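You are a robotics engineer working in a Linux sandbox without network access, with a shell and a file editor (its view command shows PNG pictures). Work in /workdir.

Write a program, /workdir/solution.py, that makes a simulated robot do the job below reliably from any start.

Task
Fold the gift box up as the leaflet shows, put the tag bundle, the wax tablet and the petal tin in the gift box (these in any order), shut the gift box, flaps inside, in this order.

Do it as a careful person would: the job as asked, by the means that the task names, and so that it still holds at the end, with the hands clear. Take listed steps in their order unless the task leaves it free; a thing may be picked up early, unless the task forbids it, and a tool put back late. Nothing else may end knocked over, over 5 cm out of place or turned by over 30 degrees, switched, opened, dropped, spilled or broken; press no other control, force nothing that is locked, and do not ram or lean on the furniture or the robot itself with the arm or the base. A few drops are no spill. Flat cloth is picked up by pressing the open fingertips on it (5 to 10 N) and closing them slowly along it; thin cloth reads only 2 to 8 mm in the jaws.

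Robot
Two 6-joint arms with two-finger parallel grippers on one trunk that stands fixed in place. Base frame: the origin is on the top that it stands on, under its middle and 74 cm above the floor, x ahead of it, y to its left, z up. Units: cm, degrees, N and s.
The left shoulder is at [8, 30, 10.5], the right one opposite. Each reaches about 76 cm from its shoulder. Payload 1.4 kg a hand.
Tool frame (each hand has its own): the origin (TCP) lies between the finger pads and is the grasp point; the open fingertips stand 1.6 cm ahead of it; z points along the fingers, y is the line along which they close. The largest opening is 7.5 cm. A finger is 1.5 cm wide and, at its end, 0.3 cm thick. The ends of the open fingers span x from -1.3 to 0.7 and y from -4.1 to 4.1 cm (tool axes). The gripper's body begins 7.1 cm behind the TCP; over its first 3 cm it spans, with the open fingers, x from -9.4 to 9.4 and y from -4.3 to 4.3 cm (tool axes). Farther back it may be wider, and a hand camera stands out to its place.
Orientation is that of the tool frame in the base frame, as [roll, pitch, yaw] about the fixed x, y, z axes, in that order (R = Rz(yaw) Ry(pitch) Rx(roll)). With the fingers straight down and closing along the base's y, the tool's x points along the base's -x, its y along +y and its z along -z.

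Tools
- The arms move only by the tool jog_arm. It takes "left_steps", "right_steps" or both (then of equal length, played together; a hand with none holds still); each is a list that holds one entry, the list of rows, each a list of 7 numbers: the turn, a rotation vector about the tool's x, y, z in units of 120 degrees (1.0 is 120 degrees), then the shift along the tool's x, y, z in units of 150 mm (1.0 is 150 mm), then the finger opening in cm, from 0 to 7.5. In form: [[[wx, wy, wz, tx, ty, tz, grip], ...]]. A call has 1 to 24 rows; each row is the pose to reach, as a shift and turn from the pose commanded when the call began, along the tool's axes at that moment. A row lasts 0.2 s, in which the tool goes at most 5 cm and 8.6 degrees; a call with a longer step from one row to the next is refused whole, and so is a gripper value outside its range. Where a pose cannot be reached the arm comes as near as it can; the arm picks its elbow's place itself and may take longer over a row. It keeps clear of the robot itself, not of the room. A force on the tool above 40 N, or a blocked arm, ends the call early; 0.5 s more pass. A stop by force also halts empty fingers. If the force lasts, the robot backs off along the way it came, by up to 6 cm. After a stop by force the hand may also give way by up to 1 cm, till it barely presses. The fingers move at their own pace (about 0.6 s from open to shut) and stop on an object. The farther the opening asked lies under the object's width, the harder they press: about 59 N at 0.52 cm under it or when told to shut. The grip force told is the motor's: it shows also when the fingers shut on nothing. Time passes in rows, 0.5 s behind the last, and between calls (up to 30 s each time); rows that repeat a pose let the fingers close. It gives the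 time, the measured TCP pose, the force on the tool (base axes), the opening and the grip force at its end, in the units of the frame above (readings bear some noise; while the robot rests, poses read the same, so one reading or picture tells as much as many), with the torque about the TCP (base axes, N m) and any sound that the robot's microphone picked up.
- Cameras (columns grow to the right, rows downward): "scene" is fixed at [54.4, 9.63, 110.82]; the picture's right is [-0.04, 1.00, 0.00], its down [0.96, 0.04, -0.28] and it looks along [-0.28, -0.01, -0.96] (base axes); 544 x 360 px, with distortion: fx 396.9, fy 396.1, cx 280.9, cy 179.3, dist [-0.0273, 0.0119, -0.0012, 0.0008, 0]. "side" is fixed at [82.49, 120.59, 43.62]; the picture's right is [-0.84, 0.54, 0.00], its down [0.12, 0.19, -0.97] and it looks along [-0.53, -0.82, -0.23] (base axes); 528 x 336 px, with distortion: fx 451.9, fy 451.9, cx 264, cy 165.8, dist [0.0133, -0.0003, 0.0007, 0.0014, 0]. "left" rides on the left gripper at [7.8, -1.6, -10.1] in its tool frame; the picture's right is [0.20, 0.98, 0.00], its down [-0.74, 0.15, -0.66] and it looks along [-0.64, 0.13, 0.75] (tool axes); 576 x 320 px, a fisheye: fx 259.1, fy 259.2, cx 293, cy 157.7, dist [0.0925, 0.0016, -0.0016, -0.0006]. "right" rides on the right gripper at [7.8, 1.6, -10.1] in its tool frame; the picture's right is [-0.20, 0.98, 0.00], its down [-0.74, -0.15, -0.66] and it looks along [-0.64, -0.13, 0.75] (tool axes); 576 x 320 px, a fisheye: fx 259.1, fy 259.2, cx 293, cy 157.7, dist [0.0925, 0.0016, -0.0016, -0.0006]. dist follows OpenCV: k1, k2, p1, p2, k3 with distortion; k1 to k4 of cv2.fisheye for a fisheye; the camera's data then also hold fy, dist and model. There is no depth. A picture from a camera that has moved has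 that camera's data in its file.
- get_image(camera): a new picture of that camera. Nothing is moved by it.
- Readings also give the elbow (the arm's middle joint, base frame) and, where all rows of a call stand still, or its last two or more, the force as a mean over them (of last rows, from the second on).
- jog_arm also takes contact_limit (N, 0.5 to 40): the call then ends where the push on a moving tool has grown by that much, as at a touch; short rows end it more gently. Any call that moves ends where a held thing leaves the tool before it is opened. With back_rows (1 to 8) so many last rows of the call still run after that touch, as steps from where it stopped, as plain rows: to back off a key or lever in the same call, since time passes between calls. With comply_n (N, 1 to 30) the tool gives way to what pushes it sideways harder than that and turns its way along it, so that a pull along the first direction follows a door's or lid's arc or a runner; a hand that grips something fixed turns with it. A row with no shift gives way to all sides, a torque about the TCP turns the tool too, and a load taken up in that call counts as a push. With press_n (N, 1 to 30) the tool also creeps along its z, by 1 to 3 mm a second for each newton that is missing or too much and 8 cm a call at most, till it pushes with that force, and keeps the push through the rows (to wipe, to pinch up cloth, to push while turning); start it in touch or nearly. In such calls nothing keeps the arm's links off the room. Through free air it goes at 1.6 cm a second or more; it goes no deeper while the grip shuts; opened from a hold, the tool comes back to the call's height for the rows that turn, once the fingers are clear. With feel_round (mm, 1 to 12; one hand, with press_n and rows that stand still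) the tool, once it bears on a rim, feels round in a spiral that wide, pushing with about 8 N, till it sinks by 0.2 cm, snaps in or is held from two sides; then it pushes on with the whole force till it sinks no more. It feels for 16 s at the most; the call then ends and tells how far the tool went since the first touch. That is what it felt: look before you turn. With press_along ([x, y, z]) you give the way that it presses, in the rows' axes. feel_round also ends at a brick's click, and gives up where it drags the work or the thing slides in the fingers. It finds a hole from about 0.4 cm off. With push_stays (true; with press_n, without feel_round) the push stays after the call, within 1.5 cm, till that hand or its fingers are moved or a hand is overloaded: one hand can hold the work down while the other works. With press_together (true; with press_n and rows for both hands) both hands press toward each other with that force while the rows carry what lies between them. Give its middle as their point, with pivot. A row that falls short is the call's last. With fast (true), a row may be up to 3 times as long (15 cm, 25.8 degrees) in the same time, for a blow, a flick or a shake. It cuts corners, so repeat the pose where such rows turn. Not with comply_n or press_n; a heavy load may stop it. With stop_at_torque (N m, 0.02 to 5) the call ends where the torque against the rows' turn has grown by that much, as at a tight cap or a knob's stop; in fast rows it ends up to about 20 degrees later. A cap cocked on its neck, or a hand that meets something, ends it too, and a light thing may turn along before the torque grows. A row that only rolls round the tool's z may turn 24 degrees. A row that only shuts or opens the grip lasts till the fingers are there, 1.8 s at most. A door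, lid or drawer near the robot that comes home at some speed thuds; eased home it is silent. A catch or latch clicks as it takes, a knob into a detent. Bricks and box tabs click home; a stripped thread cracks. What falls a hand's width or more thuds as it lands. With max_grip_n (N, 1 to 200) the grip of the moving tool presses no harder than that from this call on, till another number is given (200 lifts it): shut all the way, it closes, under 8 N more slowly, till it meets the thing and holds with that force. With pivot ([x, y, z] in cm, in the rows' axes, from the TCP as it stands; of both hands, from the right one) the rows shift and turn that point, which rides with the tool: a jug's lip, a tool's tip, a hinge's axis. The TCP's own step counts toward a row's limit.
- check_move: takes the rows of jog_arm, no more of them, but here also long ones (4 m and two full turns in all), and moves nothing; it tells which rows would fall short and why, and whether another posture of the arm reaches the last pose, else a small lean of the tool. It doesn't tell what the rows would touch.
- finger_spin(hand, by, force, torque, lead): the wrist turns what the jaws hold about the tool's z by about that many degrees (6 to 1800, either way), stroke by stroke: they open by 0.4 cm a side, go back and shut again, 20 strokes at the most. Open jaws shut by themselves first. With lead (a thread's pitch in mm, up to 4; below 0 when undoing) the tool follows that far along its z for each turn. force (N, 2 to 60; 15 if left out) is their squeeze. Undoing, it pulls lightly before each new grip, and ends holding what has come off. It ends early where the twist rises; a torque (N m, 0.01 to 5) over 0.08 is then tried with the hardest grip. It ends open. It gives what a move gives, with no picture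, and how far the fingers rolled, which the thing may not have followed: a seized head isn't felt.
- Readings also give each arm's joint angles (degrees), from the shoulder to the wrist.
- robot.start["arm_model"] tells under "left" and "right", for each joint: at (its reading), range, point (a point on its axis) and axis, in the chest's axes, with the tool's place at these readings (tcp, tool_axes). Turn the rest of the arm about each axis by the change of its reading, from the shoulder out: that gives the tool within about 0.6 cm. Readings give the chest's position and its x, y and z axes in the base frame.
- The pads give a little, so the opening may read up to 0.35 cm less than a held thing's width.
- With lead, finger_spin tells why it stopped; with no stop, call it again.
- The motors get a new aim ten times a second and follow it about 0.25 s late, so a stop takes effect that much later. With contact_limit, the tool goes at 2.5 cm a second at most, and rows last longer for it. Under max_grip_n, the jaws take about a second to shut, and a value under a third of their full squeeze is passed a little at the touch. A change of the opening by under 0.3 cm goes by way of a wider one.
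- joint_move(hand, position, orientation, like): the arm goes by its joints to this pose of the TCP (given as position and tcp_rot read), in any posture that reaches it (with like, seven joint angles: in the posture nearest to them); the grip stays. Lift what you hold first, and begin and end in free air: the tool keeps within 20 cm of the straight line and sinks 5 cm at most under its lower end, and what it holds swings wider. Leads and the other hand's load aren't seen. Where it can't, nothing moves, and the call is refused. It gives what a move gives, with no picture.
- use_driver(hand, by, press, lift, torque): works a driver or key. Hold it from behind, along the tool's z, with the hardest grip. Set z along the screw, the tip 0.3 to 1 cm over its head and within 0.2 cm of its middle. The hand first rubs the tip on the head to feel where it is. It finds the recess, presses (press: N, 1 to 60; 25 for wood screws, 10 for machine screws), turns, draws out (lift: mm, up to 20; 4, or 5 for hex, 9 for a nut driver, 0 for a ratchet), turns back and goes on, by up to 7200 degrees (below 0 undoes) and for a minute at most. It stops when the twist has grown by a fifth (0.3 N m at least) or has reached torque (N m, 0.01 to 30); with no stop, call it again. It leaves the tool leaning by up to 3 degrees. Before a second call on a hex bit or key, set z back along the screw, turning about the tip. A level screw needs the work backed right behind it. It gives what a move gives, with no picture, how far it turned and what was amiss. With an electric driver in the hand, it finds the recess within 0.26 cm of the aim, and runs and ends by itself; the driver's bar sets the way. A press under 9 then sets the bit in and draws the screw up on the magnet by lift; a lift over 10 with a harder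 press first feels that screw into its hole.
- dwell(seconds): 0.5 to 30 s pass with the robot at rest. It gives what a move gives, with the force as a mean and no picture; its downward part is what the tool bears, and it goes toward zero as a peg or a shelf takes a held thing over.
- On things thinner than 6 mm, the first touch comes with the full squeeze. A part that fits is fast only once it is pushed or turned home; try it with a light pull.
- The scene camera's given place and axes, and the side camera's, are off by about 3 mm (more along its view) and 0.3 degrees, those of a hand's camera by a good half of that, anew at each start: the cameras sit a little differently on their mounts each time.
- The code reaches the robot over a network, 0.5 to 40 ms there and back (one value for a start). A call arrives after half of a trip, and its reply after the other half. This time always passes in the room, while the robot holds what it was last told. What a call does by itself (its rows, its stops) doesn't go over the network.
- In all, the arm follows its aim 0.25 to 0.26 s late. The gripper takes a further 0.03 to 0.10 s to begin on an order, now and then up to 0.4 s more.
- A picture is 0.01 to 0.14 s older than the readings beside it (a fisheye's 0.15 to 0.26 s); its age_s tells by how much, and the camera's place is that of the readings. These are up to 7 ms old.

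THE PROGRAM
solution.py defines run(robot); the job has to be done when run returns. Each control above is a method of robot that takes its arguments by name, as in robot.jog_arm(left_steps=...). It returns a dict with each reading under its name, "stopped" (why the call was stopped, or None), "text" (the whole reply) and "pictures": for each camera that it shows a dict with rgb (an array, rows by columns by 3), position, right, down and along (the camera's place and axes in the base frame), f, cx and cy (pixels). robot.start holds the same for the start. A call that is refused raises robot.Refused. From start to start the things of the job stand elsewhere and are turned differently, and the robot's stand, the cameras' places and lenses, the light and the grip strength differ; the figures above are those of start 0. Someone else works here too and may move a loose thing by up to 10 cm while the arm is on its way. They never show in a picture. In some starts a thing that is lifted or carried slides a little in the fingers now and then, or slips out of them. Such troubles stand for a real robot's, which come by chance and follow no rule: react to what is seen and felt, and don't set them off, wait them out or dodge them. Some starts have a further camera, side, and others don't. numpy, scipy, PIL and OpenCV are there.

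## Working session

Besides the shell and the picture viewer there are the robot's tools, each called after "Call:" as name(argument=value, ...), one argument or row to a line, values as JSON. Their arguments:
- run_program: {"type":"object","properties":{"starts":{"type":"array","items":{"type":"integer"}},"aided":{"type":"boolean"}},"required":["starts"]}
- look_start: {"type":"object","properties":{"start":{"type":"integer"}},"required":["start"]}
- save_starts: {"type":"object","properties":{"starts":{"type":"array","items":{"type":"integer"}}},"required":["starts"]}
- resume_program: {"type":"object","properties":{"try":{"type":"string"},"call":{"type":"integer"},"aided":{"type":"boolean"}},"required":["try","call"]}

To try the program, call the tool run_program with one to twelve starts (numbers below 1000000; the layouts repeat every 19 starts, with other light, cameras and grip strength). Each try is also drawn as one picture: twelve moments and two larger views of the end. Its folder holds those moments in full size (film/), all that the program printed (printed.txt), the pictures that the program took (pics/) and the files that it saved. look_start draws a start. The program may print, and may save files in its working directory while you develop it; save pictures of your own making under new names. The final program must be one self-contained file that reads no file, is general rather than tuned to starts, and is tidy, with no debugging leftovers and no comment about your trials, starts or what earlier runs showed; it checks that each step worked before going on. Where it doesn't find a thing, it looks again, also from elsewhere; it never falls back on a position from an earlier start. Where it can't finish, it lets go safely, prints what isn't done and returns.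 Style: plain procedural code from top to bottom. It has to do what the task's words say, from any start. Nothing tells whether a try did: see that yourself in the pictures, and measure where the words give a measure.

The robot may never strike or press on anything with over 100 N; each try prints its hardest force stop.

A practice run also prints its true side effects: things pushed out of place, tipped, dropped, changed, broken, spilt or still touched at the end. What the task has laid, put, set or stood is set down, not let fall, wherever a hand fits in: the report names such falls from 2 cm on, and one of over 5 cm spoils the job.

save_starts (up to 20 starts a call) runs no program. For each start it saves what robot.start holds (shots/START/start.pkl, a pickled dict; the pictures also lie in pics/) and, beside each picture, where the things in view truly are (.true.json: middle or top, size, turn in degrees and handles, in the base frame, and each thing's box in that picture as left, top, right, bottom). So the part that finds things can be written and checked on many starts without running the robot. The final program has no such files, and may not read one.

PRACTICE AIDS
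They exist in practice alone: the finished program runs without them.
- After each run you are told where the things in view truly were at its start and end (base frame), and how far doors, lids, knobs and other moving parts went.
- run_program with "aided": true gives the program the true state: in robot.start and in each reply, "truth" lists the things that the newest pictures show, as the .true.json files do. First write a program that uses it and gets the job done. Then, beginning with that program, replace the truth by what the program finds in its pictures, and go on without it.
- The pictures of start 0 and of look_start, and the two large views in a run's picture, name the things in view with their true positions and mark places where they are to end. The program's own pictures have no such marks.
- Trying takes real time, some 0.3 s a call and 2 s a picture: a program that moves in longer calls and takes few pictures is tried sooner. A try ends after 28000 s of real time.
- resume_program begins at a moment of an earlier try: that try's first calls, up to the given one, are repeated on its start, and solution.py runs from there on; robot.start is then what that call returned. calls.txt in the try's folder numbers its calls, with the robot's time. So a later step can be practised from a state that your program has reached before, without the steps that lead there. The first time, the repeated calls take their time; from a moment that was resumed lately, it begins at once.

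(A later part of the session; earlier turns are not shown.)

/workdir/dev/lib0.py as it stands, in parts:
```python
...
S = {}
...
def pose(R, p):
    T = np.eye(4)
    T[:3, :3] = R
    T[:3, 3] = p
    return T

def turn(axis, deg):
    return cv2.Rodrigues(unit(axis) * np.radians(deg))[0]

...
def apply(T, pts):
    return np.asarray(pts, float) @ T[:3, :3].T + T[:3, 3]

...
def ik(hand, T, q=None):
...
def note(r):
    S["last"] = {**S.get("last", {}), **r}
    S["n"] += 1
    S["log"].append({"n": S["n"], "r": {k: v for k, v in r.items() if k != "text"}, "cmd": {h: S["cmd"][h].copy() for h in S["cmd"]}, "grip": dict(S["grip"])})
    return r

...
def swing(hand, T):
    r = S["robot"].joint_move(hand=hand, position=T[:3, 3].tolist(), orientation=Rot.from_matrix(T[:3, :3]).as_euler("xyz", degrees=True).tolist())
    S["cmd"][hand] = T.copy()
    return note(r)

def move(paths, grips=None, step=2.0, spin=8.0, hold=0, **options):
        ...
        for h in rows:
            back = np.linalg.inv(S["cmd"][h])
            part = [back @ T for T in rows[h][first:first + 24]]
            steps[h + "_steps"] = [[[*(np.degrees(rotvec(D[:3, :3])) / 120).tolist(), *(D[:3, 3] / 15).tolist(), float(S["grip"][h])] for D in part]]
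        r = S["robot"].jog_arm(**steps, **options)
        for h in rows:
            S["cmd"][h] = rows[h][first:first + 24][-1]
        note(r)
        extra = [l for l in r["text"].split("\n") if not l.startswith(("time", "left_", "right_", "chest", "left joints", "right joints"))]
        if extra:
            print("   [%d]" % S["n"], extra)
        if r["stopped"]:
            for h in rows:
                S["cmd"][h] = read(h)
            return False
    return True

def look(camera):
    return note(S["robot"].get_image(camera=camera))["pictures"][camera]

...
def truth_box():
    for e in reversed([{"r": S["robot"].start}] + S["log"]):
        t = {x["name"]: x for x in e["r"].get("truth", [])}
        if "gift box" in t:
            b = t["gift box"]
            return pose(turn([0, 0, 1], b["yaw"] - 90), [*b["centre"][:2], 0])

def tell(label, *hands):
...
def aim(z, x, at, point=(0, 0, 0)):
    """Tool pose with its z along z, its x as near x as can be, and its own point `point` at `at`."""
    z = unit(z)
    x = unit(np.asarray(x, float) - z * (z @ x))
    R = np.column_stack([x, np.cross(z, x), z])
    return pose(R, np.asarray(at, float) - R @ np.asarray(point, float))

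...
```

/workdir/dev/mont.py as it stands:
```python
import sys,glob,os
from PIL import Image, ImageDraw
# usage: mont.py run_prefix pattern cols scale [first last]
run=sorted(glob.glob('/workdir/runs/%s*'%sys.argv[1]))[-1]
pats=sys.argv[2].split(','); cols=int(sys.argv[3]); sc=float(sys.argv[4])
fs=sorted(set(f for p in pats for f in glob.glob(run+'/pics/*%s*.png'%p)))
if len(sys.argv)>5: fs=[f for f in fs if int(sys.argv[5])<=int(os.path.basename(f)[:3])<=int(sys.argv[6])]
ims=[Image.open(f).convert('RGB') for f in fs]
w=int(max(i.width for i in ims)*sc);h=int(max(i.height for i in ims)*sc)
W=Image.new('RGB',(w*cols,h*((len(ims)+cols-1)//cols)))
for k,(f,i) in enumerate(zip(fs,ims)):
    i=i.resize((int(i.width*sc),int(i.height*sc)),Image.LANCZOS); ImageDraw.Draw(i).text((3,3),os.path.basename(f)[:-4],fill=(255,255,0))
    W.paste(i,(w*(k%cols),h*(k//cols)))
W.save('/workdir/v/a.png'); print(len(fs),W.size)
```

View /workdir/v/a.png

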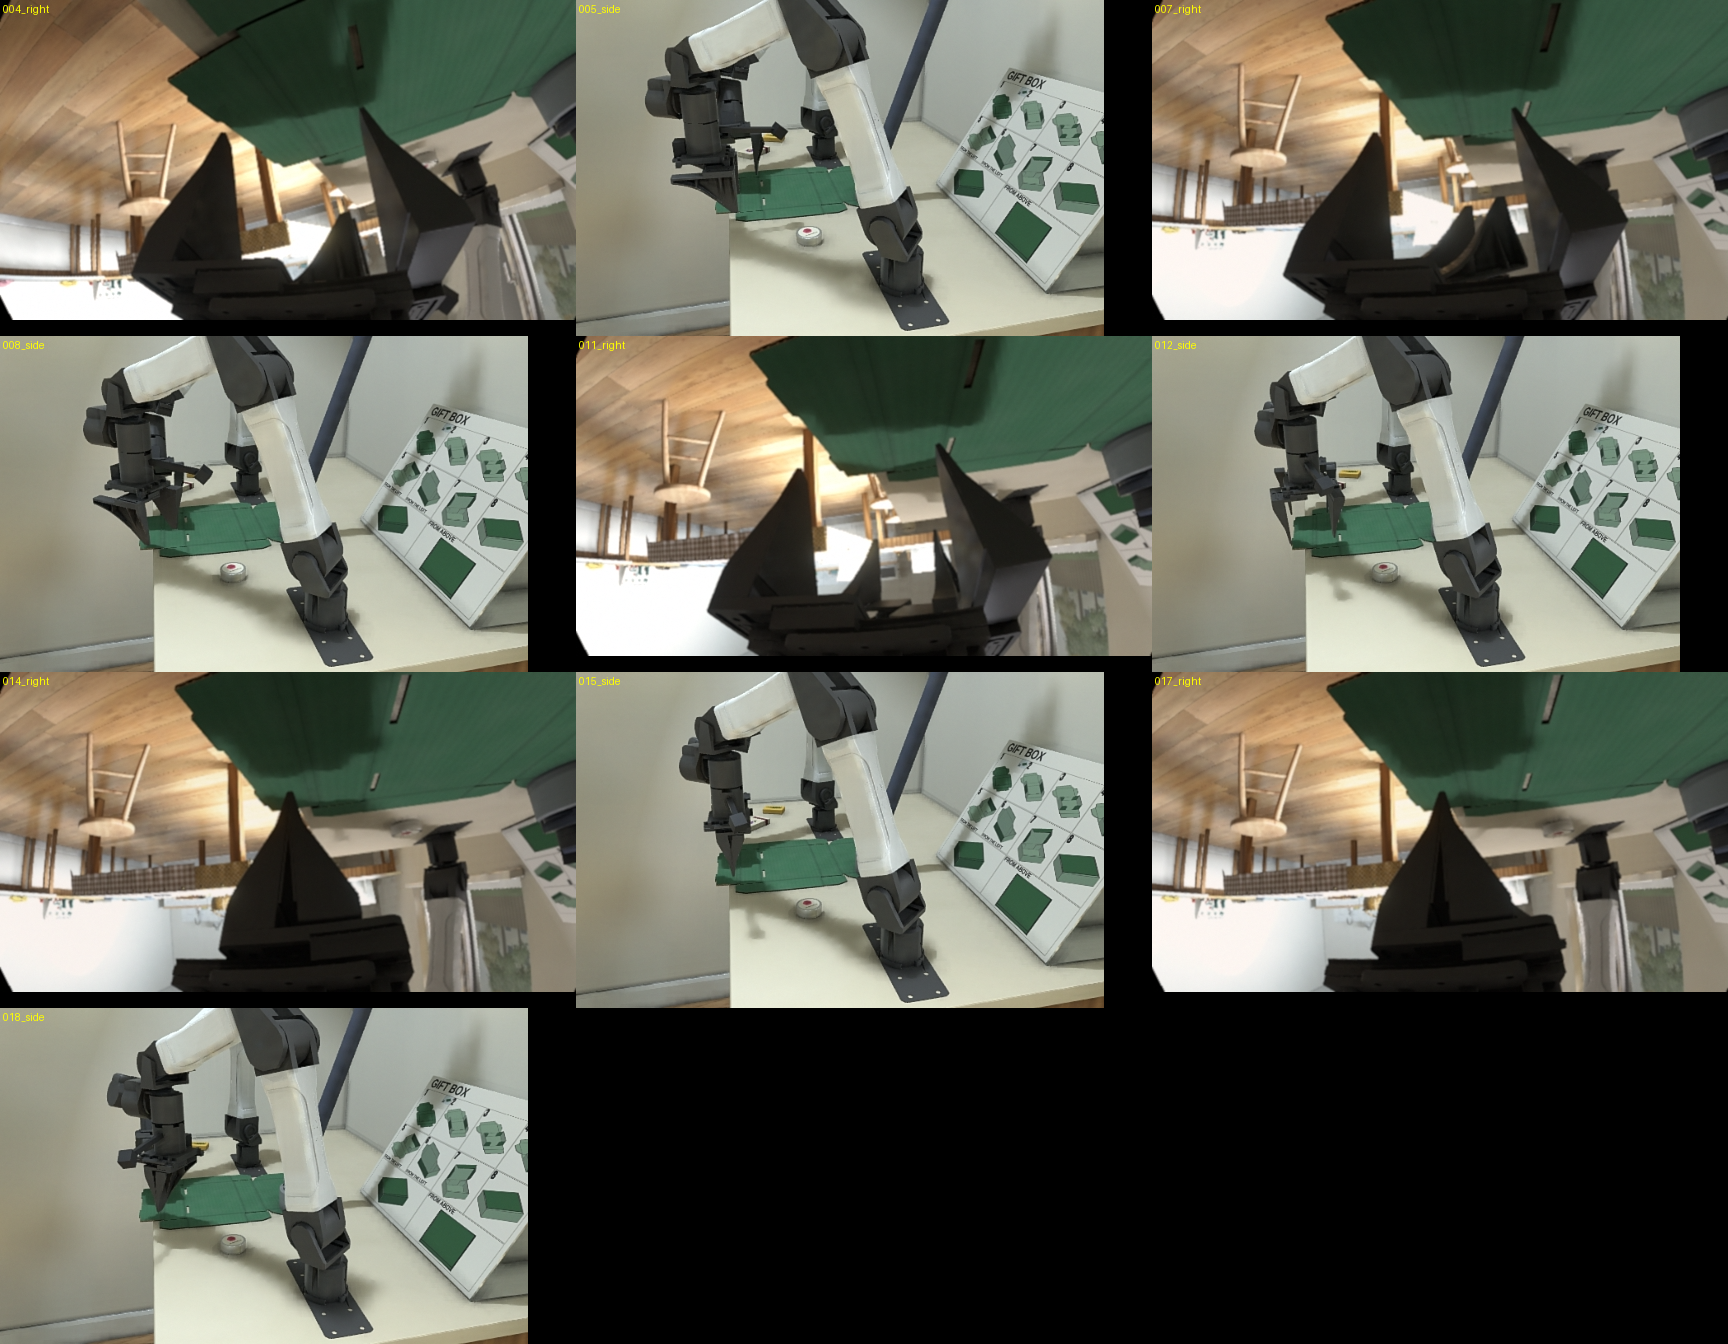

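```bash
cd /workdir; cat > dev/cam.py <<'EOF'
import numpy as np
def project(pic, pts, T=None):
    """T: camera pose (columns right, down, along, position)"""
    if T is None: T=campose(pic)
    c=(np.asarray(pts,float)-T[:3,3])@T[:3,:3]
    k=pic['dist']
    if pic['model']=='fisheye':
        r=np.hypot(c[...,0],c[...,1])+1e-9
        t=np.arctan2(r,c[...,2]); t2=t*t
        s=t*(1+t2*(k[0]+t2*(k[1]+t2*(k[2]+t2*k[3]))))/r
        x,y=c[...,0]*s,c[...,1]*s
    else:
        a,b=c[...,0]/c[...,2],c[...,1]/c[...,2]; r2=a*a+b*b
        s=1+r2*(k[0]+r2*(k[1]+r2*k[4]))
        x=a*s+2*k[2]*a*b+k[3]*(r2+2*a*a); y=b*s+k[2]*(r2+2*b*b)+2*k[3]*a*b
    return np.stack([pic['f']*x+pic['cx'],pic['fy']*y+pic['cy']],-1)
def campose(pic):
    T=np.eye(4); T[:3,:3]=np.column_stack([pic['right'],pic['down'],pic['along']]); T[:3,3]=pic['position']; return T
EOF
cat > dev/t.py <<'EOF'
import pickle,sys; sys.path.insert(0,'dev')
from lib0 import *; from cam import *
L=pickle.load(open('runs/003_start6/log.pkl','rb'))['log']
outs=[]
for n,plane,off in ((4,0,3.9),(11,1,0.3),(14,1,0.3)):
    e=L[n-1]['r']; pic=e['pictures']['side']
    T=pose(Rot.from_euler('xyz',e['left_tcp_rot'],degrees=True).as_matrix(),e['left_position'])
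    a,b=np.meshgrid(np.arange(-13,11,1/24),np.arange(-26,4,1/24))
    P=np.zeros(a.shape+(3,)); P[...,plane]=a; P[...,2]=b; P[...,1-plane]=off
    uv=project(pic,apply(T,P)).astype(np.float32)
    im=cv2.remap(pic['rgb'],uv[...,0],uv[...,1],cv2.INTER_CUBIC)
    im=(255*(im/255.)**0.55).astype(np.uint8)
    for x in range(-12,11,2):
        for z in range(-26,4,2): cv2.circle(im,((x+13)*24,(z+26)*24),3 if x==0 or z==0 else 1,(255,0,0),-1)
    outs.append(im)
cv2.imwrite('v/a.png',np.hstack(outs)[...,::-1])
EOF
python3 dev/t.py
```

```text
Traceback (most recent call last):
  File "/workdir/dev/t.py", line 6, in <module>
    e=L[n-1]['r']; pic=e['pictures']['side']
                       ~~~~~~~~~~~~~^^^^^^^^
KeyError: 'side'
```

View /workdir/v/a.png

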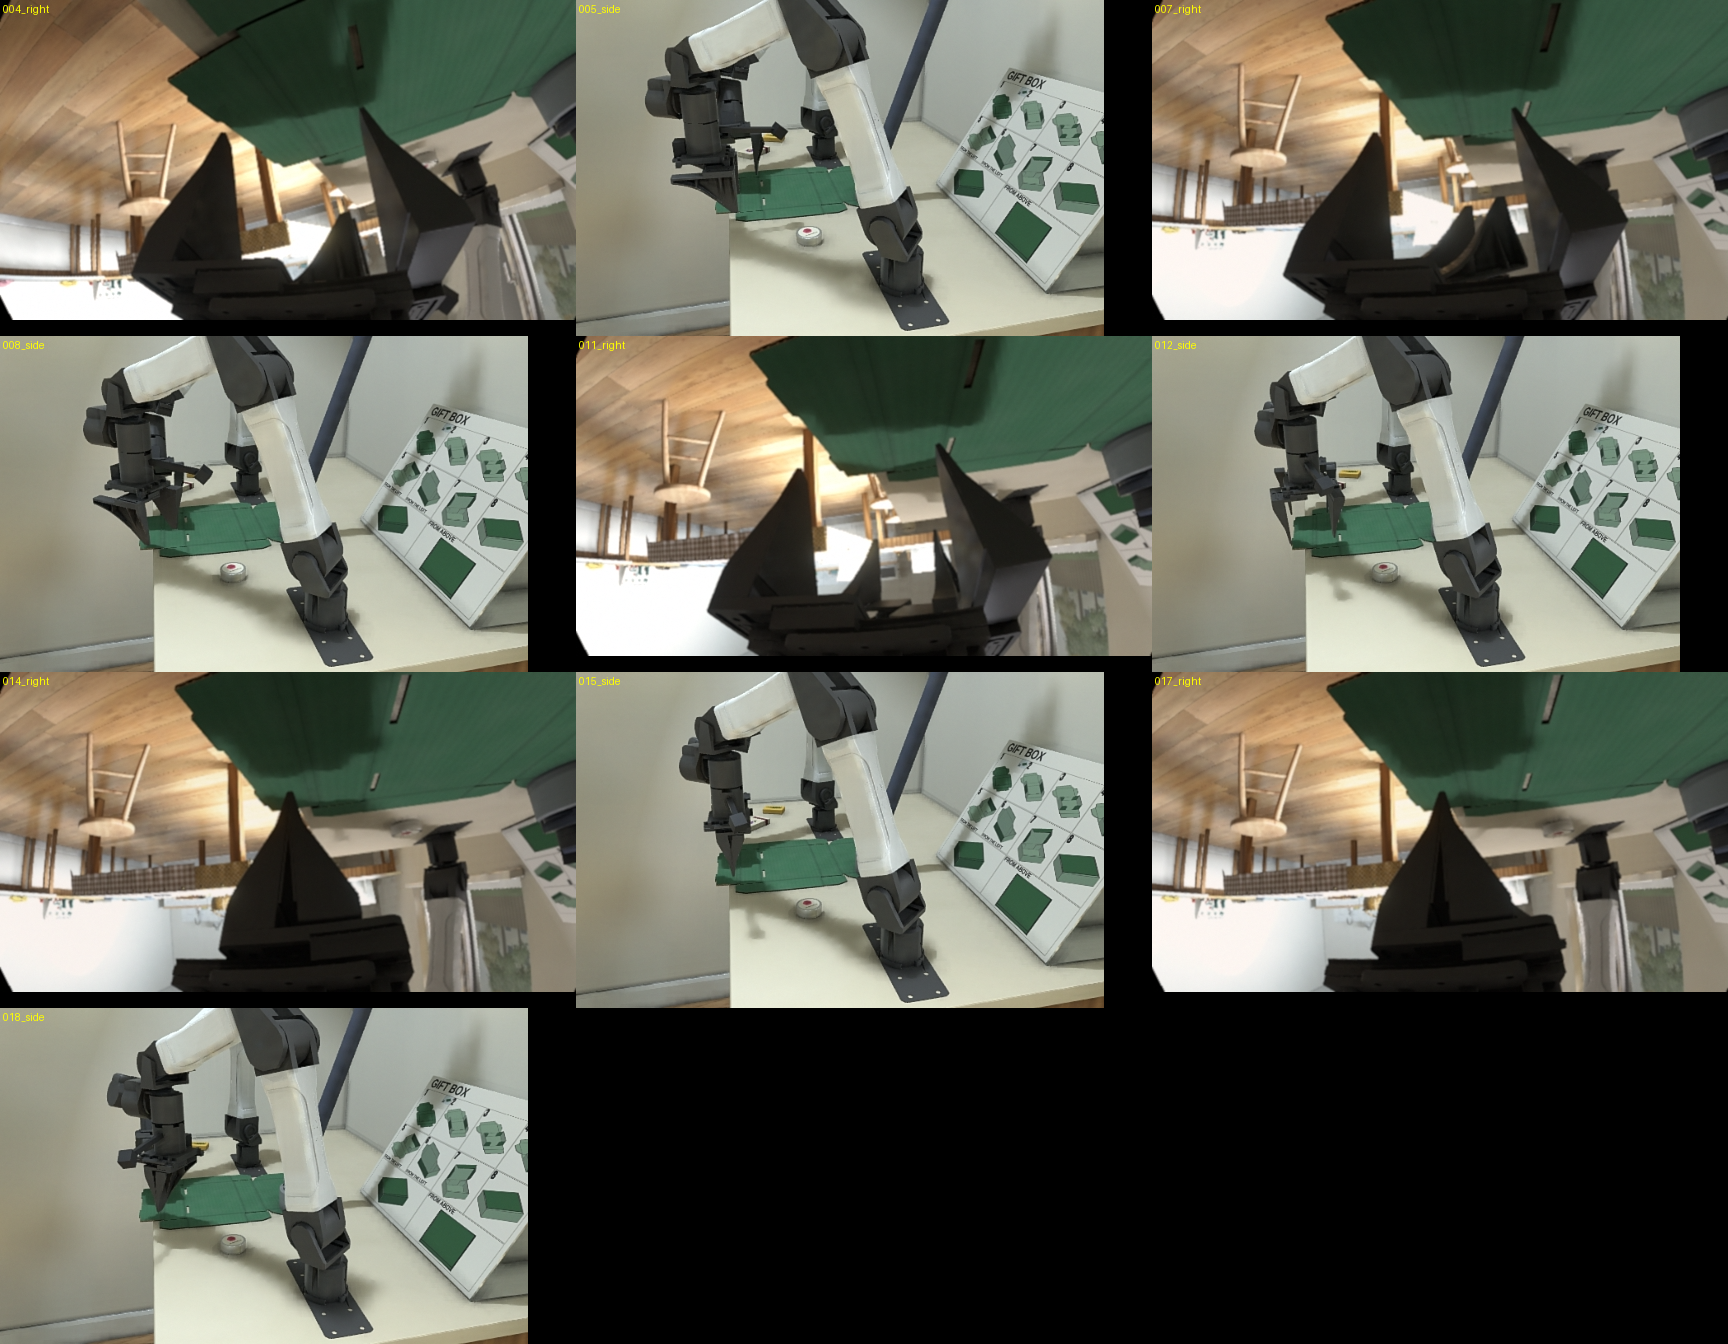

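```bash
cd /workdir; sed -i 's/((4,0,3.9)/((5,0,3.9)/' dev/t.py; python3 dev/t.py; cat runs/003_start6/calls.txt | tr '\n' ';'
```

```text
1 1.2 s joint_move;2 1.9 s joint_move;3 3.2 s joint_move;4 3.2 s get_image;5 3.2 s get_image;6 4.2 s joint_move;7 4.2 s get_image;8 4.3 s get_image;9 5.2 s joint_move;10 5.2 s get_image;11 5.3 s get_image;12 6.8 s jog_arm;13 6.8 s get_image;14 6.8 s get_image;15 7.8 s joint_move;16 7.8 s get_image;17 7.8 s get_image;Traceback (most recent call last):
  File "/workdir/dev/t.py", line 7, in <module>
    T=pose(Rot.from_euler('xyz',e['left_tcp_rot'],degrees=True).as_matrix(),e['left_position'])
                                ~^^^^^^^^^^^^^^^^
KeyError: 'left_tcp_rot'
```

```bash
cd /workdir; sed -i "s/e=L\[n-1\]\['r'\];/print([k for k in L[n-1]['r']]); e={**L[n-3]['r'],**L[n-1]['r']};/" dev/t.py; python3 dev/t.py
```

```text
['stopped', 'taken', 'truth', 'pictures']
['stopped', 'taken', 'truth', 'pictures']
['stopped', 'taken', 'truth', 'pictures']
```

View /workdir/v/a.png

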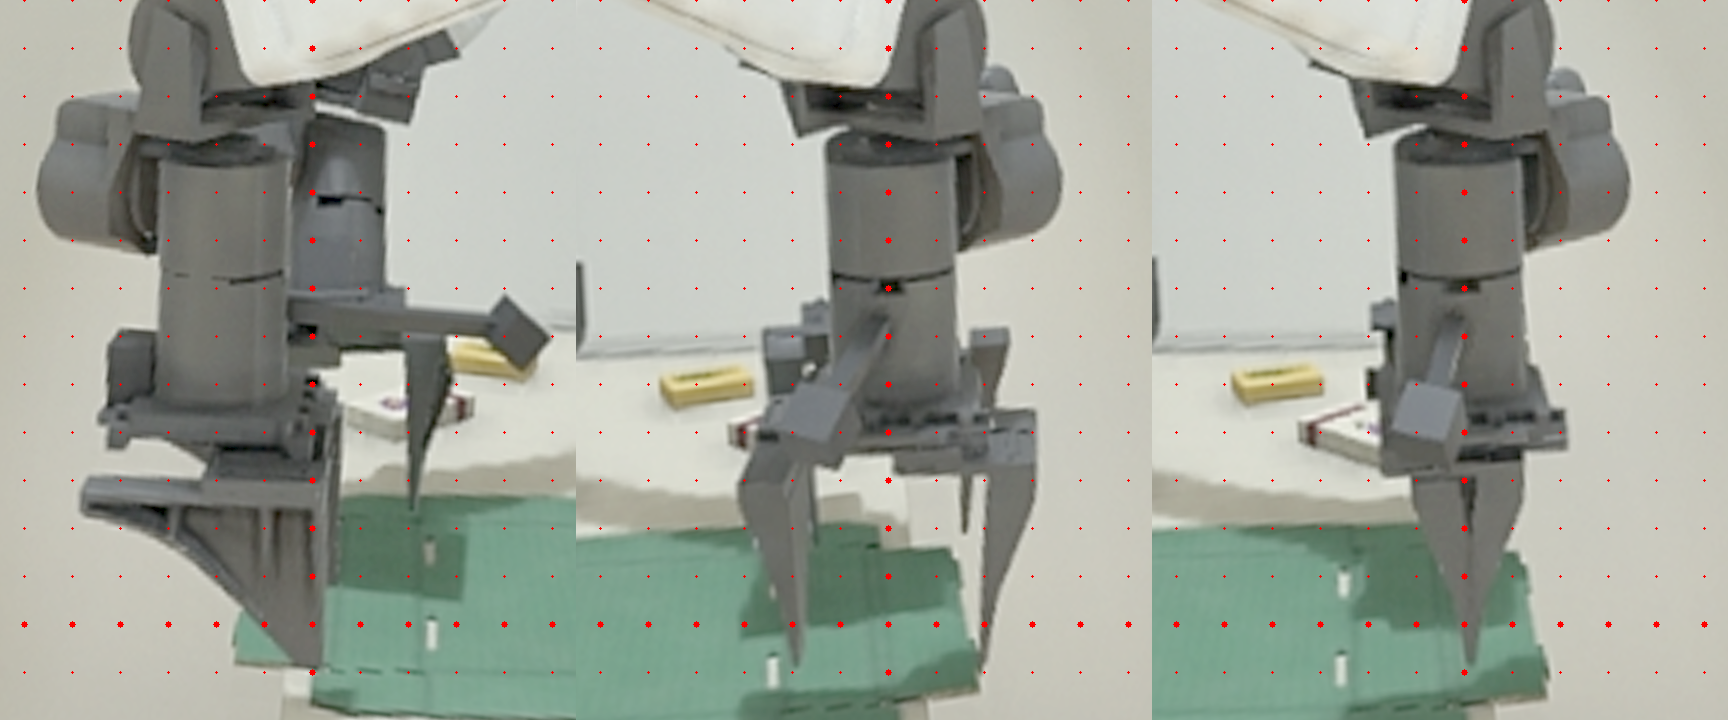

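```bash
cd /workdir; cat > dev/e2.py <<'EOF'
def dirn(az, el):
    az, el = np.radians(az), np.radians(el)
    return np.array([np.cos(az)*np.cos(el), np.sin(az)*np.cos(el), -np.sin(el)])
TIP=np.array([0,0,1.6])
def main(robot):
    B=truth_box()
    move({}, {'right':0})
    H=lambda z: B@aim(dirn(90,65),[0,-1,0],[0,-4,z],TIP)
    print(ik('right',H(5)))
    swing('right',H(6))
    move({'right':H(1.5)}); tell('h','right')
    for z in (0.5,0,-0.5,-1):
        move({'right':H(z)}); tell('h%g'%z,'right')
    P=lambda v,z,el=35: B@aim(dirn(-90,el),[-1,0,0],[0,v,z],[0,3.75,1.6])
    print(P(15,0)[:3,:3], ik('left',P(15,0)))
    swing('left',P(15.5,7))
    move({'left':P(15.5,1.5)}); tell('p','left')
    for z in (0.5,0,-0.5,-1):
        move({'left':P(15.5,z)}); tell('p%g'%z,'left')
    for v in (14,13,12,11):
        move({'left':P(v,-1)},step=0.5); tell('v%g'%v,'left')
    look('side'); look('left')
    for a in (30,60,90,120,150):
        r=2.8
        arc=[P(9.15+r*np.cos(np.radians(b)),r*np.sin(np.radians(b))+0.2,35) for b in range(0,a+1,15)]
        move({'left':arc},step=0.7); tell('a%g'%a,'left')
        if a==120: look('side'); look('left')
        move({'left':arc[::-1][:-1]+[P(13,0.5)]},step=0.7); tell('back','left')
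    note(robot.dwell(seconds=5)); tell('5s')
    note(robot.dwell(seconds=20)); tell('25s')
    look('side'); look('left')
EOF
cat dev/lib0.py dev/e2.py > solution.py
```

```text
(no output)
```

Call:
run_program(
  starts=[7],
  aided=true,
)

```text
start 7: the program ran to its end; ended at 78 s after 35 calls; force stops 4, the hardest at 40 N; side effects: none; picture: runs/004_start7/film.png
truly, at the start (base frame, cm): gift box middle [20.1, -8.2, 0.2], turned 94.0 degrees; tag bundle middle [2.4, -47.6, 0.8], turned 89.0 degrees; gift box inside top [19.9, -8.2, 0.3], turned 94.0 degrees; wax tablet middle [18.2, -39.2, 0.8], turned -31.0 degrees; petal tin middle [16.9, 18.8, 0.9], turned 73.0 degrees; gift box left front ear middle [29.5, -18.8, 0.2], turned to -0.0 degrees (shut 90.0, open 0.0); gift box left side middle [20.8, -19.4, 0.2], turned to 0.0 degrees (shut 90.0, open 0.0); gift box inner wall middle [33.4, -7.2, 0.2], turned to -0.0 degrees (shut 90.0, open 0.0); gift box wall top middle [30.9, -7.4, 0.2], turned to -0.0 degrees (shut 90.0, open 0.0); gift box front wall middle [28.5, -7.6, 0.2], turned to -0.0 degrees (shut 90.0, open 0.0); gift box right front ear middle [27.9, 3.7, 0.2], turned to -0.0 degrees (shut 90.0, open 0.0); gift box left back ear middle [12.5, -20.0, 0.2], turned to 0.0 degrees (shut 90.0, open 0.0); gift box right side middle [19.3, 3.1, 0.2], turned to 0.0 degrees (shut 90.0, open 0.0); gift box back wall middle [11.7, -8.7, 0.2], turned to -0.0 degrees (shut 90.0, open 0.0); gift box left lid wing middle [4.2, -19.6, 0.2], turned to 0.0 degrees (shut 90.0, open 0.0); gift box right back ear middle [10.9, 2.5, 0.2], turned to 0.0 degrees (shut 90.0, open 0.0)
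truly, at the end (base frame, cm): gift box middle [20.0, -11.8, 0.2], turned 94.0 degrees; tag bundle middle [2.4, -47.6, 0.8], turned 89.0 degrees; gift box inside top [19.8, -11.9, 0.3], turned 94.0 degrees; wax tablet middle [18.2, -39.2, 0.8], turned -31.0 degrees; petal tin middle [16.9, 18.8, 0.9], turned 73.0 degrees; gift box right side middle [19.2, -0.6, 0.2], turned to 0.0 degrees (shut 90.0, open 0.0); gift box back wall middle [11.6, -12.5, 0.2], turned to -0.0 degrees (shut 90.0, open 0.0); gift box front wall middle [28.4, -11.2, 0.2], turned to 0.0 degrees (shut 90.0, open 0.0); gift box right front ear middle [27.8, 0.1, 0.2], turned to 0.1 degrees (shut 90.0, open 0.0); gift box left side middle [20.8, -23.1, 0.2], turned to 0.1 degrees (shut 90.0, open 0.0); gift box right back ear middle [10.8, -1.2, 0.2], turned to 0.1 degrees (shut 90.0, open 0.0); gift box wall top middle [30.9, -11.0, 0.2], turned to -0.0 degrees (shut 90.0, open 0.0); gift box left back ear middle [12.5, -23.7, 0.2], turned to 0.1 degrees (shut 90.0, open 0.0); gift box left front ear middle [29.4, -22.5, 0.2], turned to 0.0 degrees (shut 90.0, open 0.0); gift box inner wall middle [33.3, -10.9, 0.2], turned to -0.0 degrees (shut 90.0, open 0.0); gift box lid middle [3.7, -13.1, 0.2], turned to 0.0 degrees (shut 90.0, open 0.0)
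truly, parts that move: gift box left front ear turns from 90 (shut) to 0 (open) degrees: -0 at the start, -0 to -0 on the way, 0 at the end; gift box left side turns from 90 (shut) to 0 (open) degrees: 0 at the start, 0 to 0.1 on the way, 0.1 at the end; gift box inner wall turns from 90 (shut) to 0 (open) degrees: -0 at the start, -0 to -0 on the way, -0 at the end; gift box wall top turns from 90 (shut) to 0 (open) degrees: -0 at the start, -0 to -0 on the way, -0 at the end; gift box front wall turns from 90 (shut) to 0 (open) degrees: -0 at the start, -0 to -0 on the way, 0 at the end; gift box right front ear turns from 90 (shut) to 0 (open) degrees: -0 at the start, -0 to 0.1 on the way, 0.1 at the end; gift box left back ear turns from 90 (shut) to 0 (open) degrees: 0 at the start, 0 to 0.1 on the way, 0.1 at the end; gift box right side turns from 90 (shut) to 0 (open) degrees: 0 at the start, 0 to 0.2 on the way, 0 at the end
', 'stopped in row 6 (left hand): the force on the tool passed its limit at 40 N (the readings are from after the stop); the commanded pose is now the measured one']
[15] v13: box[20.1, -8.0, 0.2] y94 t0  | l d[0. 0. 0.] r[0. 0. 0.] F[1.3, -1.7, -0.8] w7.47
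   [16] ['stops so far: 3, the hardest at 40 N', 'stopped in row 8 (left hand): the force on the tool passed its limit at 40 N (the readings are from after the stop); the commanded pose is now the measured one']
[16] v12: box[20.1, -8.9, 0.2] y93 t0  | l d[0. 0. 0.] r[0. 0. 0.] F[0.7, 0.2, 3.0] w7.47
   [17] ['stops so far: 4, the hardest at 40 N', 'stopped in row 8 (left hand): the force on the tool passed its limit at 40 N (the readings are from after the stop); the commanded pose is now the measured one']
[17] v11: box[20.1, -9.8, 0.2] y93 t0  | l d[0. 0. 0.] r[0. 0. 0.] F[-1.1, 1.2, 2.4] w7.49
   [20] ['stops so far: 4, the hardest at 40 N']
[20] a30: box[20.1, -9.9, 0.2] y93 t0  | l d[1.1  0.1  0.09] r[-1.1 -1.5  1.5] F[2.5, 5.9, 2.4] w7.51
   [21] ['stops so far: 4, the hardest at 40 N']
[21] back: box[20.1, -9.9, 0.2] y93 t0  | l d[ 1.23 -0.91  1.17] r[-2.1 -2.6  0.5] F[3.8, -4.2, 2.4] w7.48
   [22] ['stops so far: 4, the hardest at 40 N']
[22] a60: box[20.1, -10.0, 0.2] y93 t0  | l d[ 0.82  0.73 -0.93] r[ 1.2 -1.6  1.6] F[1.5, 9.9, 1.7] w7.50
   [23] ['stops so far: 4, the hardest at 40 N']
[23] back: box[20.1, -10.0, 0.2] y93 t0  | l d[ 1.04 -0.94  1.15] r[-2.1 -2.4  0.4] F[1.5, -2.7, 3.4] w7.47
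   [24] ['stops so far: 4, the hardest at 40 N']
[24] a90: box[20.0, -10.4, 0.2] y94 t0  | l d[ 0.18  1.46 -1.35] r[3.  0.3 1.5] F[-3.8, 12.1, 2.1] w7.50
   [25] ['stops so far: 4, the hardest at 40 N']
[25] back: box[20.0, -10.5, 0.2] y94 t0  | l d[ 0.41 -1.19  1.17] r[-2.7 -0.7 -0.7] F[3.2, -5.7, 1.9] w7.46
   [26] ['stops so far: 4, the hardest at 40 N']
[26] a120: box[20.0, -11.1, 0.2] y95 t0  | l d[-0.7   0.74 -0.62] r[ 1.1  1.6 -0.7] F[-2.7, 5.1, 1.9] w7.51
   [29] ['stops so far: 4, the hardest at 40 N']
[29] back: box[20.0, -11.0, 0.2] y95 t0  | l d[ 0.44 -1.07  1.19] r[-2.7 -0.4 -0.8] F[2.6, -5.7, 1.6] w7.48
   [30] ['stops so far: 4, the hardest at 40 N']
[30] a150: box[20.0, -12.0, 0.2] y94 t0  | l d[-0.42  0.15  0.37] r[-1.1  0.6 -0.9] F[-2.7, 6.6, 5.3] w7.49
   [31] ['stops so far: 4, the hardest at 40 N']
[31] back: box[20.0, -11.8, 0.2] y94 t0  | l d[ 0.43 -1.16  1.22] r[-2.6 -0.9 -0.5] F[3.7, -6.3, 1.4] w7.48
[32] 5s: box[20.0, -11.8, 0.2] y94 t0 
[33] 25s: box[20.0, -11.8, 0.2] y94 t0
```

```bash
cd /workdir; head -20 runs/004_start7/printed.txt; python3 dev/mont.py 004 left,side 2 1.3 1 21
```

```text
(array([ 43.99, -18.86, 134.05,  48.12,  71.1 , -47.24]), np.float64(39.87500507593106))
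[3] h: box[20.1, -8.2, 0.2] y94 t0  | r d[-0.1  -0.46  0.62] r[-1.1  0.2 -0.8] F[1.0, 0.6, 2.3] w0.00
[4] h0.5: box[20.1, -8.2, 0.2] y94 t0  | r d[ 0.04 -0.29  0.51] r[-0.8 -0.1 -0.7] F[0.1, -0.1, 2.9] w0.00
[5] h0: box[20.1, -8.2, 0.2] y94 t0  | r d[ 0.19 -0.15  0.51] r[-0.5 -0.3 -0.6] F[-1.7, -0.9, 2.6] w0.00
[6] h-0.5: box[20.1, -8.2, 0.2] y94 t0  | r d[ 0.22 -0.05  0.69] r[-0.3 -0.6 -0.7] F[-0.3, -1.8, 3.8] w0.00
[7] h-1: box[20.1, -8.1, 0.2] y94 t0  | r d[ 0.24 -0.04  1.16] r[-0.3 -0.6 -0.7] F[-1.5, -3.2, 10.8] w0.00
[[-1.   -0.04  0.06]
 [-0.07  0.57 -0.82]
 [-0.   -0.82 -0.57]] (array([ 31.59, -13.1 , 159.17,  -5.83,  48.23,  51.3 ]), np.float64(15.831946527381405))
[9] p: box[20.1, -8.1, 0.2] y94 t0  | l d[-0.18  0.4   0.19] r[1.6 0.6 0.6] F[0.3, 0.5, 1.8] w7.51
[10] p0.5: box[20.1, -8.1, 0.2] y94 t0  | l d[0.29 0.1  1.09] r[-0.6 -0.1  0.5] F[0.1, 13.0, 18.2] w7.49
[11] p0: box[20.1, -8.1, 0.2] y94 t0  | l d[ 0.43 -0.    1.57] r[-1.8 -0.   0.4] F[-0.6, 14.8, 18.8] w7.47
[12] p-0.5: box[20.1, -8.1, 0.2] y94 t0  | l d[ 0.56 -0.13  1.95] r[-2.7  0.   0.4] F[0.3, 21.6, 25.1] w7.46
[13] p-1: box[20.1, -8.1, 0.2] y94 t0  | l d[ 0.64 -0.24  2.3 ] r[-3.6 -0.2  0.1] F[-1.6, 18.2, 21.7] w7.46
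   [14] ['stops so far: 1, the hardest at 40 N', 'stopped in row 3 (left hand): the force on the tool passed its limit at 40 N (the readings are from after the stop); the commanded pose is now the measured one']
[14] v14: box[20.1, -8.1, 0.2] y94 t0  | l d[0. 0. 0.] r[0. 0. 0.] F[-2.0, 9.2, 8.8] w7.48
   [15] ['stops so far: 2, the hardest at 40 N', 'stopped in row 6 (left hand): the force on the tool passed its limit at 40 N (the readings are from after the stop); the commanded pose is now the measured one']
[15] v13: box[20.1, -8.0, 0.2] y94 t0  | l d[0. 0. 0.] r[0. 0. 0.] F[1.3, -1.7, -0.8] w7.47
   [16] ['stops so far: 3, the hardest at 40 N', 'stopped in row 8 (left hand): the force on the tool passed its limit at 40 N (the readings are from after the stop); the commanded pose is now the measured one']
[16] v12: box[20.1, -8.9, 0.2] y93 t0  | l d[0. 0. 0.] r[0. 0. 0.] F[0.7, 0.2, 3.0] w7.47
1 (1372, 436)
```

View /workdir/v/a.png

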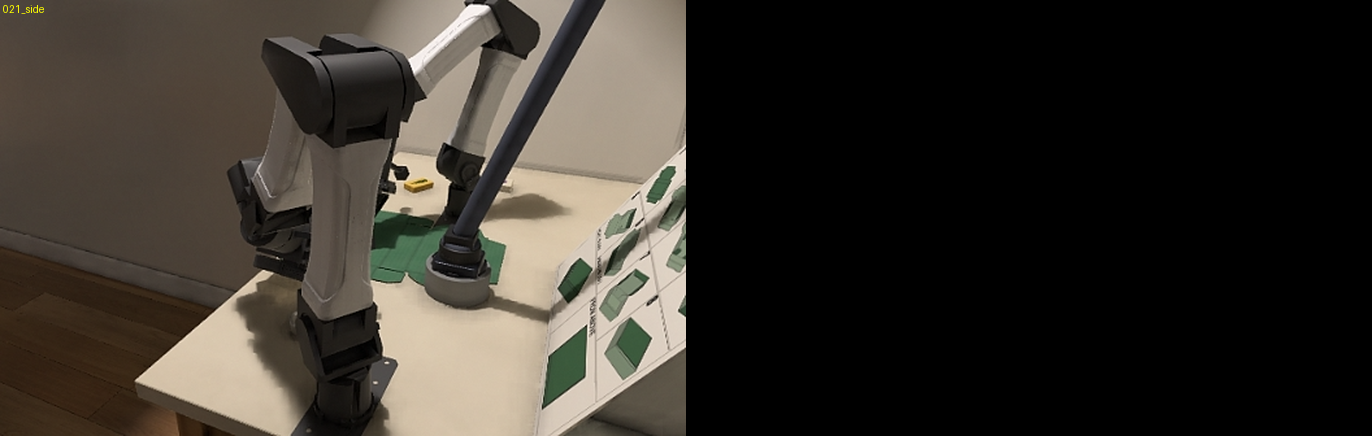

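```bash
cd /workdir; python3 dev/mont.py 004 left 2 1.4 1 34; python3 - <<'EOF'
import pickle
L=pickle.load(open('/workdir/runs/004_start7/log.pkl','rb'))['log']
for e in L[8:13]: print(e['r']['left_wrist_force'],e['r']['left_wrist_torque'],e['r']['left_position'],e['r']['left_joint angles'])
EOF
```

```text
2 (1612, 448)
[0.3, 0.5, 1.8] [0.05, 0.07, 0.04] [18.9, 6.82, 5.68] [30.3, -18.9, 0.0, 156.5, 4.9, 48.6, 49.8]
[0.1, 13.0, 18.2] [1.11, 0.05, -0.04] [19.37, 6.52, 5.58] [29.6, -17.2, 0.0, 157.5, 0.4, 46.9, 50.1]
[-0.6, 14.8, 18.8] [1.1, 0.06, 0.02] [19.51, 6.42, 5.56] [29.1, -16.2, 0.0, 158.0, -1.9, 45.7, 50.4]
[0.3, 21.6, 25.1] [1.48, 0.13, -0.08] [19.64, 6.29, 5.44] [28.9, -15.1, 0.0, 158.5, -4.3, 45.0, 50.9]
[-1.6, 18.2, 21.7] [1.34, 0.06, 0.09] [19.72, 6.18, 5.29] [28.6, -14.0, 0.0, 159.0, -6.5, 44.1, 51.0]
```

View /workdir/v/a.png

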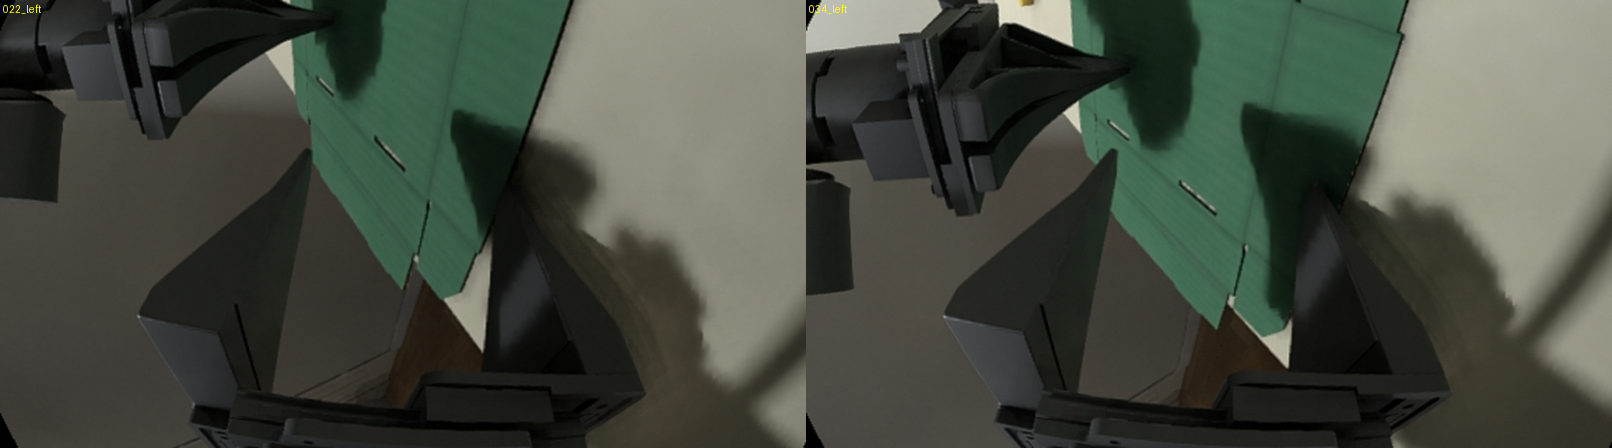

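```bash
cd /workdir; cat > dev/t.py <<'EOF'
import pickle,sys,json; sys.path.insert(0,'dev')
from lib0 import *; from cam import *
from collections import defaultdict
K=28
v,u=np.meshgrid(np.arange(-16,16,1/K),np.arange(-28,19,1/K))
P=np.stack([u,v,0*u+0.3],-1)
ims=[];acc=defaultdict(list)
for s in range(19):
    d=pickle.load(open(f'shots/{s}/start.pkl','rb')); pic=d['pictures']['scene']
    t={x['name']:x for c in ('scene','side') for x in json.load(open(f'shots/{s}/pics/000_{c}.true.json'))['things']}
    b=t['gift box']; B=pose(turn([0,0,1],b['yaw']-90),[*b['centre'][:2],0])
    for n,x in t.items():
        for k in ('pivot','centre','handles','top'):
            if k in x and n.startswith('gift'): acc[n,k].append(apply(np.linalg.inv(B),np.ravel(x[k])))
    uv=project(pic,apply(B,P)).astype(np.float32)
    ims.append(cv2.remap(pic['rgb'],uv[...,0],uv[...,1],cv2.INTER_CUBIC).astype(np.float32))
for n in sorted(set(k[0] for k in acc)): print(n[9:],*[f"{k}{np.mean(acc[n,k],0)[:2]}" for k in ('pivot','centre','handles','top') if (n,k) in acc])
g=lambda im: np.clip(((im[...,1]-im[...,0])/(im[...,1]+im[...,0]+1))/0.25,0,1).astype(np.float32)
ref=g(ims[12]); out=[]
for s in (0,1,2,3,4,6,9,11,12,13,15,17,18):
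    W=np.eye(2,3,dtype=np.float32)
    _,W=cv2.findTransformECC(ref[::4,::4].copy(),g(ims[s])[::4,::4].copy(),W,cv2.MOTION_EUCLIDEAN,(3,50,1e-5),None,3)
    W[:,2]*=4; out.append((s,W))
Wm=np.linalg.inv(np.vstack([np.mean([w for s,w in out],0),[0,0,1]]))
st=[]
for s,W in out:
    im=cv2.warpAffine(ims[s],(W@Wm).astype(np.float32),ref.shape[::-1],flags=cv2.INTER_LINEAR|cv2.WARP_INVERSE_MAP)
    im=im/np.median(im[25*K:31*K,12*K:20*K],(0,1))*[60,110,70]; st.append(im)
im=np.clip(np.median(st,0),0,255).astype(np.uint8)
im=np.ascontiguousarray(im.transpose(1,0,2))
for a in range(-28,19):
    for b in range(-16,16): cv2.circle(im,((a+28)*K,(b+16)*K),2 if a%5==0 and b%5==0 else 0,(255,0,0),-1)
cv2.imwrite('v/a.png',im[...,::-1])
EOF
python3 dev/t.py
```

```text
 centre[0. 0.]
back wall pivot[-6.25  0.01] centre[-8.42  0.03]
front wall pivot[ 6.25 -0.01] centre[ 8.44 -0.01]
inner wall pivot[11.24 -0.01] centre[13.36 -0.02] handles[14.67 -0.03]
inside top[-0.16  0.01]
left back ear pivot[ -5.94 -11.34] centre[ -8.38 -11.24] handles[-10.19 -10.38]
left front ear pivot[  5.88 -11.38] centre[  8.6 -11.3] handles[ 10.69 -10.44]
left lid wing pivot[-16.35  -8.66] centre[-16.63 -10.23] handles[-17.59 -11.35]
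left side pivot[-0.02 -9.14] centre[ -0.03 -11.3 ]
lid pivot[-10.55  -0.01] centre[-16.35  -0.01]
lid flap pivot[-22.08  -0.08] centre[-23.82  -0.03] handles[-24.77  -0.09]
right back ear pivot[-5.89 11.41] centre[-8.31 11.34] handles[-10.12  10.94]
right front ear pivot[ 5.94 11.37] centre[ 8.66 11.29] handles[10.74 10.86]
right lid wing pivot[-16.29   8.74] centre[-16.56  10.31] handles[-17.51  11.45]
right side pivot[0.03 9.15] centre[ 0.03 11.33]
wall top pivot[10.55 -0.02] centre[10.91 -0.03]
```

View /workdir/v/a.png

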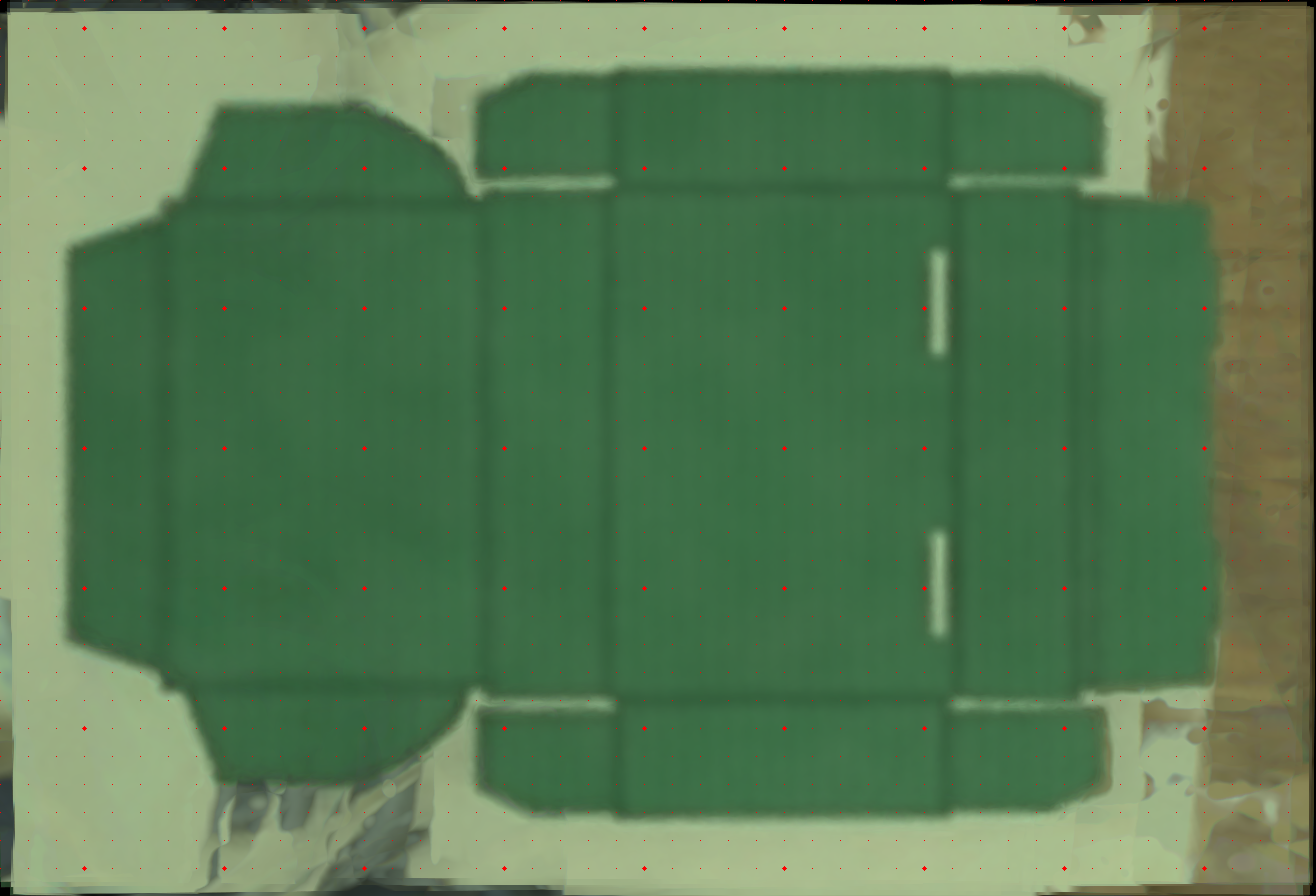

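```bash
cd /workdir; cat >> dev/lib0.py <<'EOF'

def dirn(az, el):
    az, el = np.radians(az), np.radians(el)
    return np.array([np.cos(az)*np.cos(el), np.sin(az)*np.cos(el), -np.sin(el)])
TIP=np.array([0,0,1.6])
EOF
sed -i 's/"right joints"))/"right joints", "stops so far"))/' dev/lib0.py
cat > dev/e3.py <<'EOF'
def main(robot):
    B=truth_box()
    rng=np.random.default_rng(int(abs(B[1,3])*10))
    for h,s in (('left',1),('right',-1)):
        home=S['cmd'][h].copy()
        k=0
        while k<16:
            z=dirn(-90*s+rng.uniform(-70,70),rng.uniform(40,100))
            T=B@aim(z,dirn(90*s+rng.uniform(-100,100),0),[rng.uniform(-8,12),s*rng.uniform(-2,14),rng.uniform(5,12)],TIP)
            q,m=ik(h,T)
            Tb=np.linalg.inv(B)@T
            c=apply(Tb,[7.8,0,-10.1]); d=Tb[:3,:3]@[-0.5,0,0.86]
            if m<8 or d[2]>-0.55: continue
            p=c-d*c[2]/d[2]
            if abs(p[1])>9 or not -12<p[0]<8: continue
            try: swing(h,T)
            except robot.Refused: continue
            k+=1
            note(robot.dwell(seconds=1.0))
            look(h)
        swing(h,home)
EOF
cat dev/lib0.py dev/e3.py > solution.py
```

```text
(no output)
```

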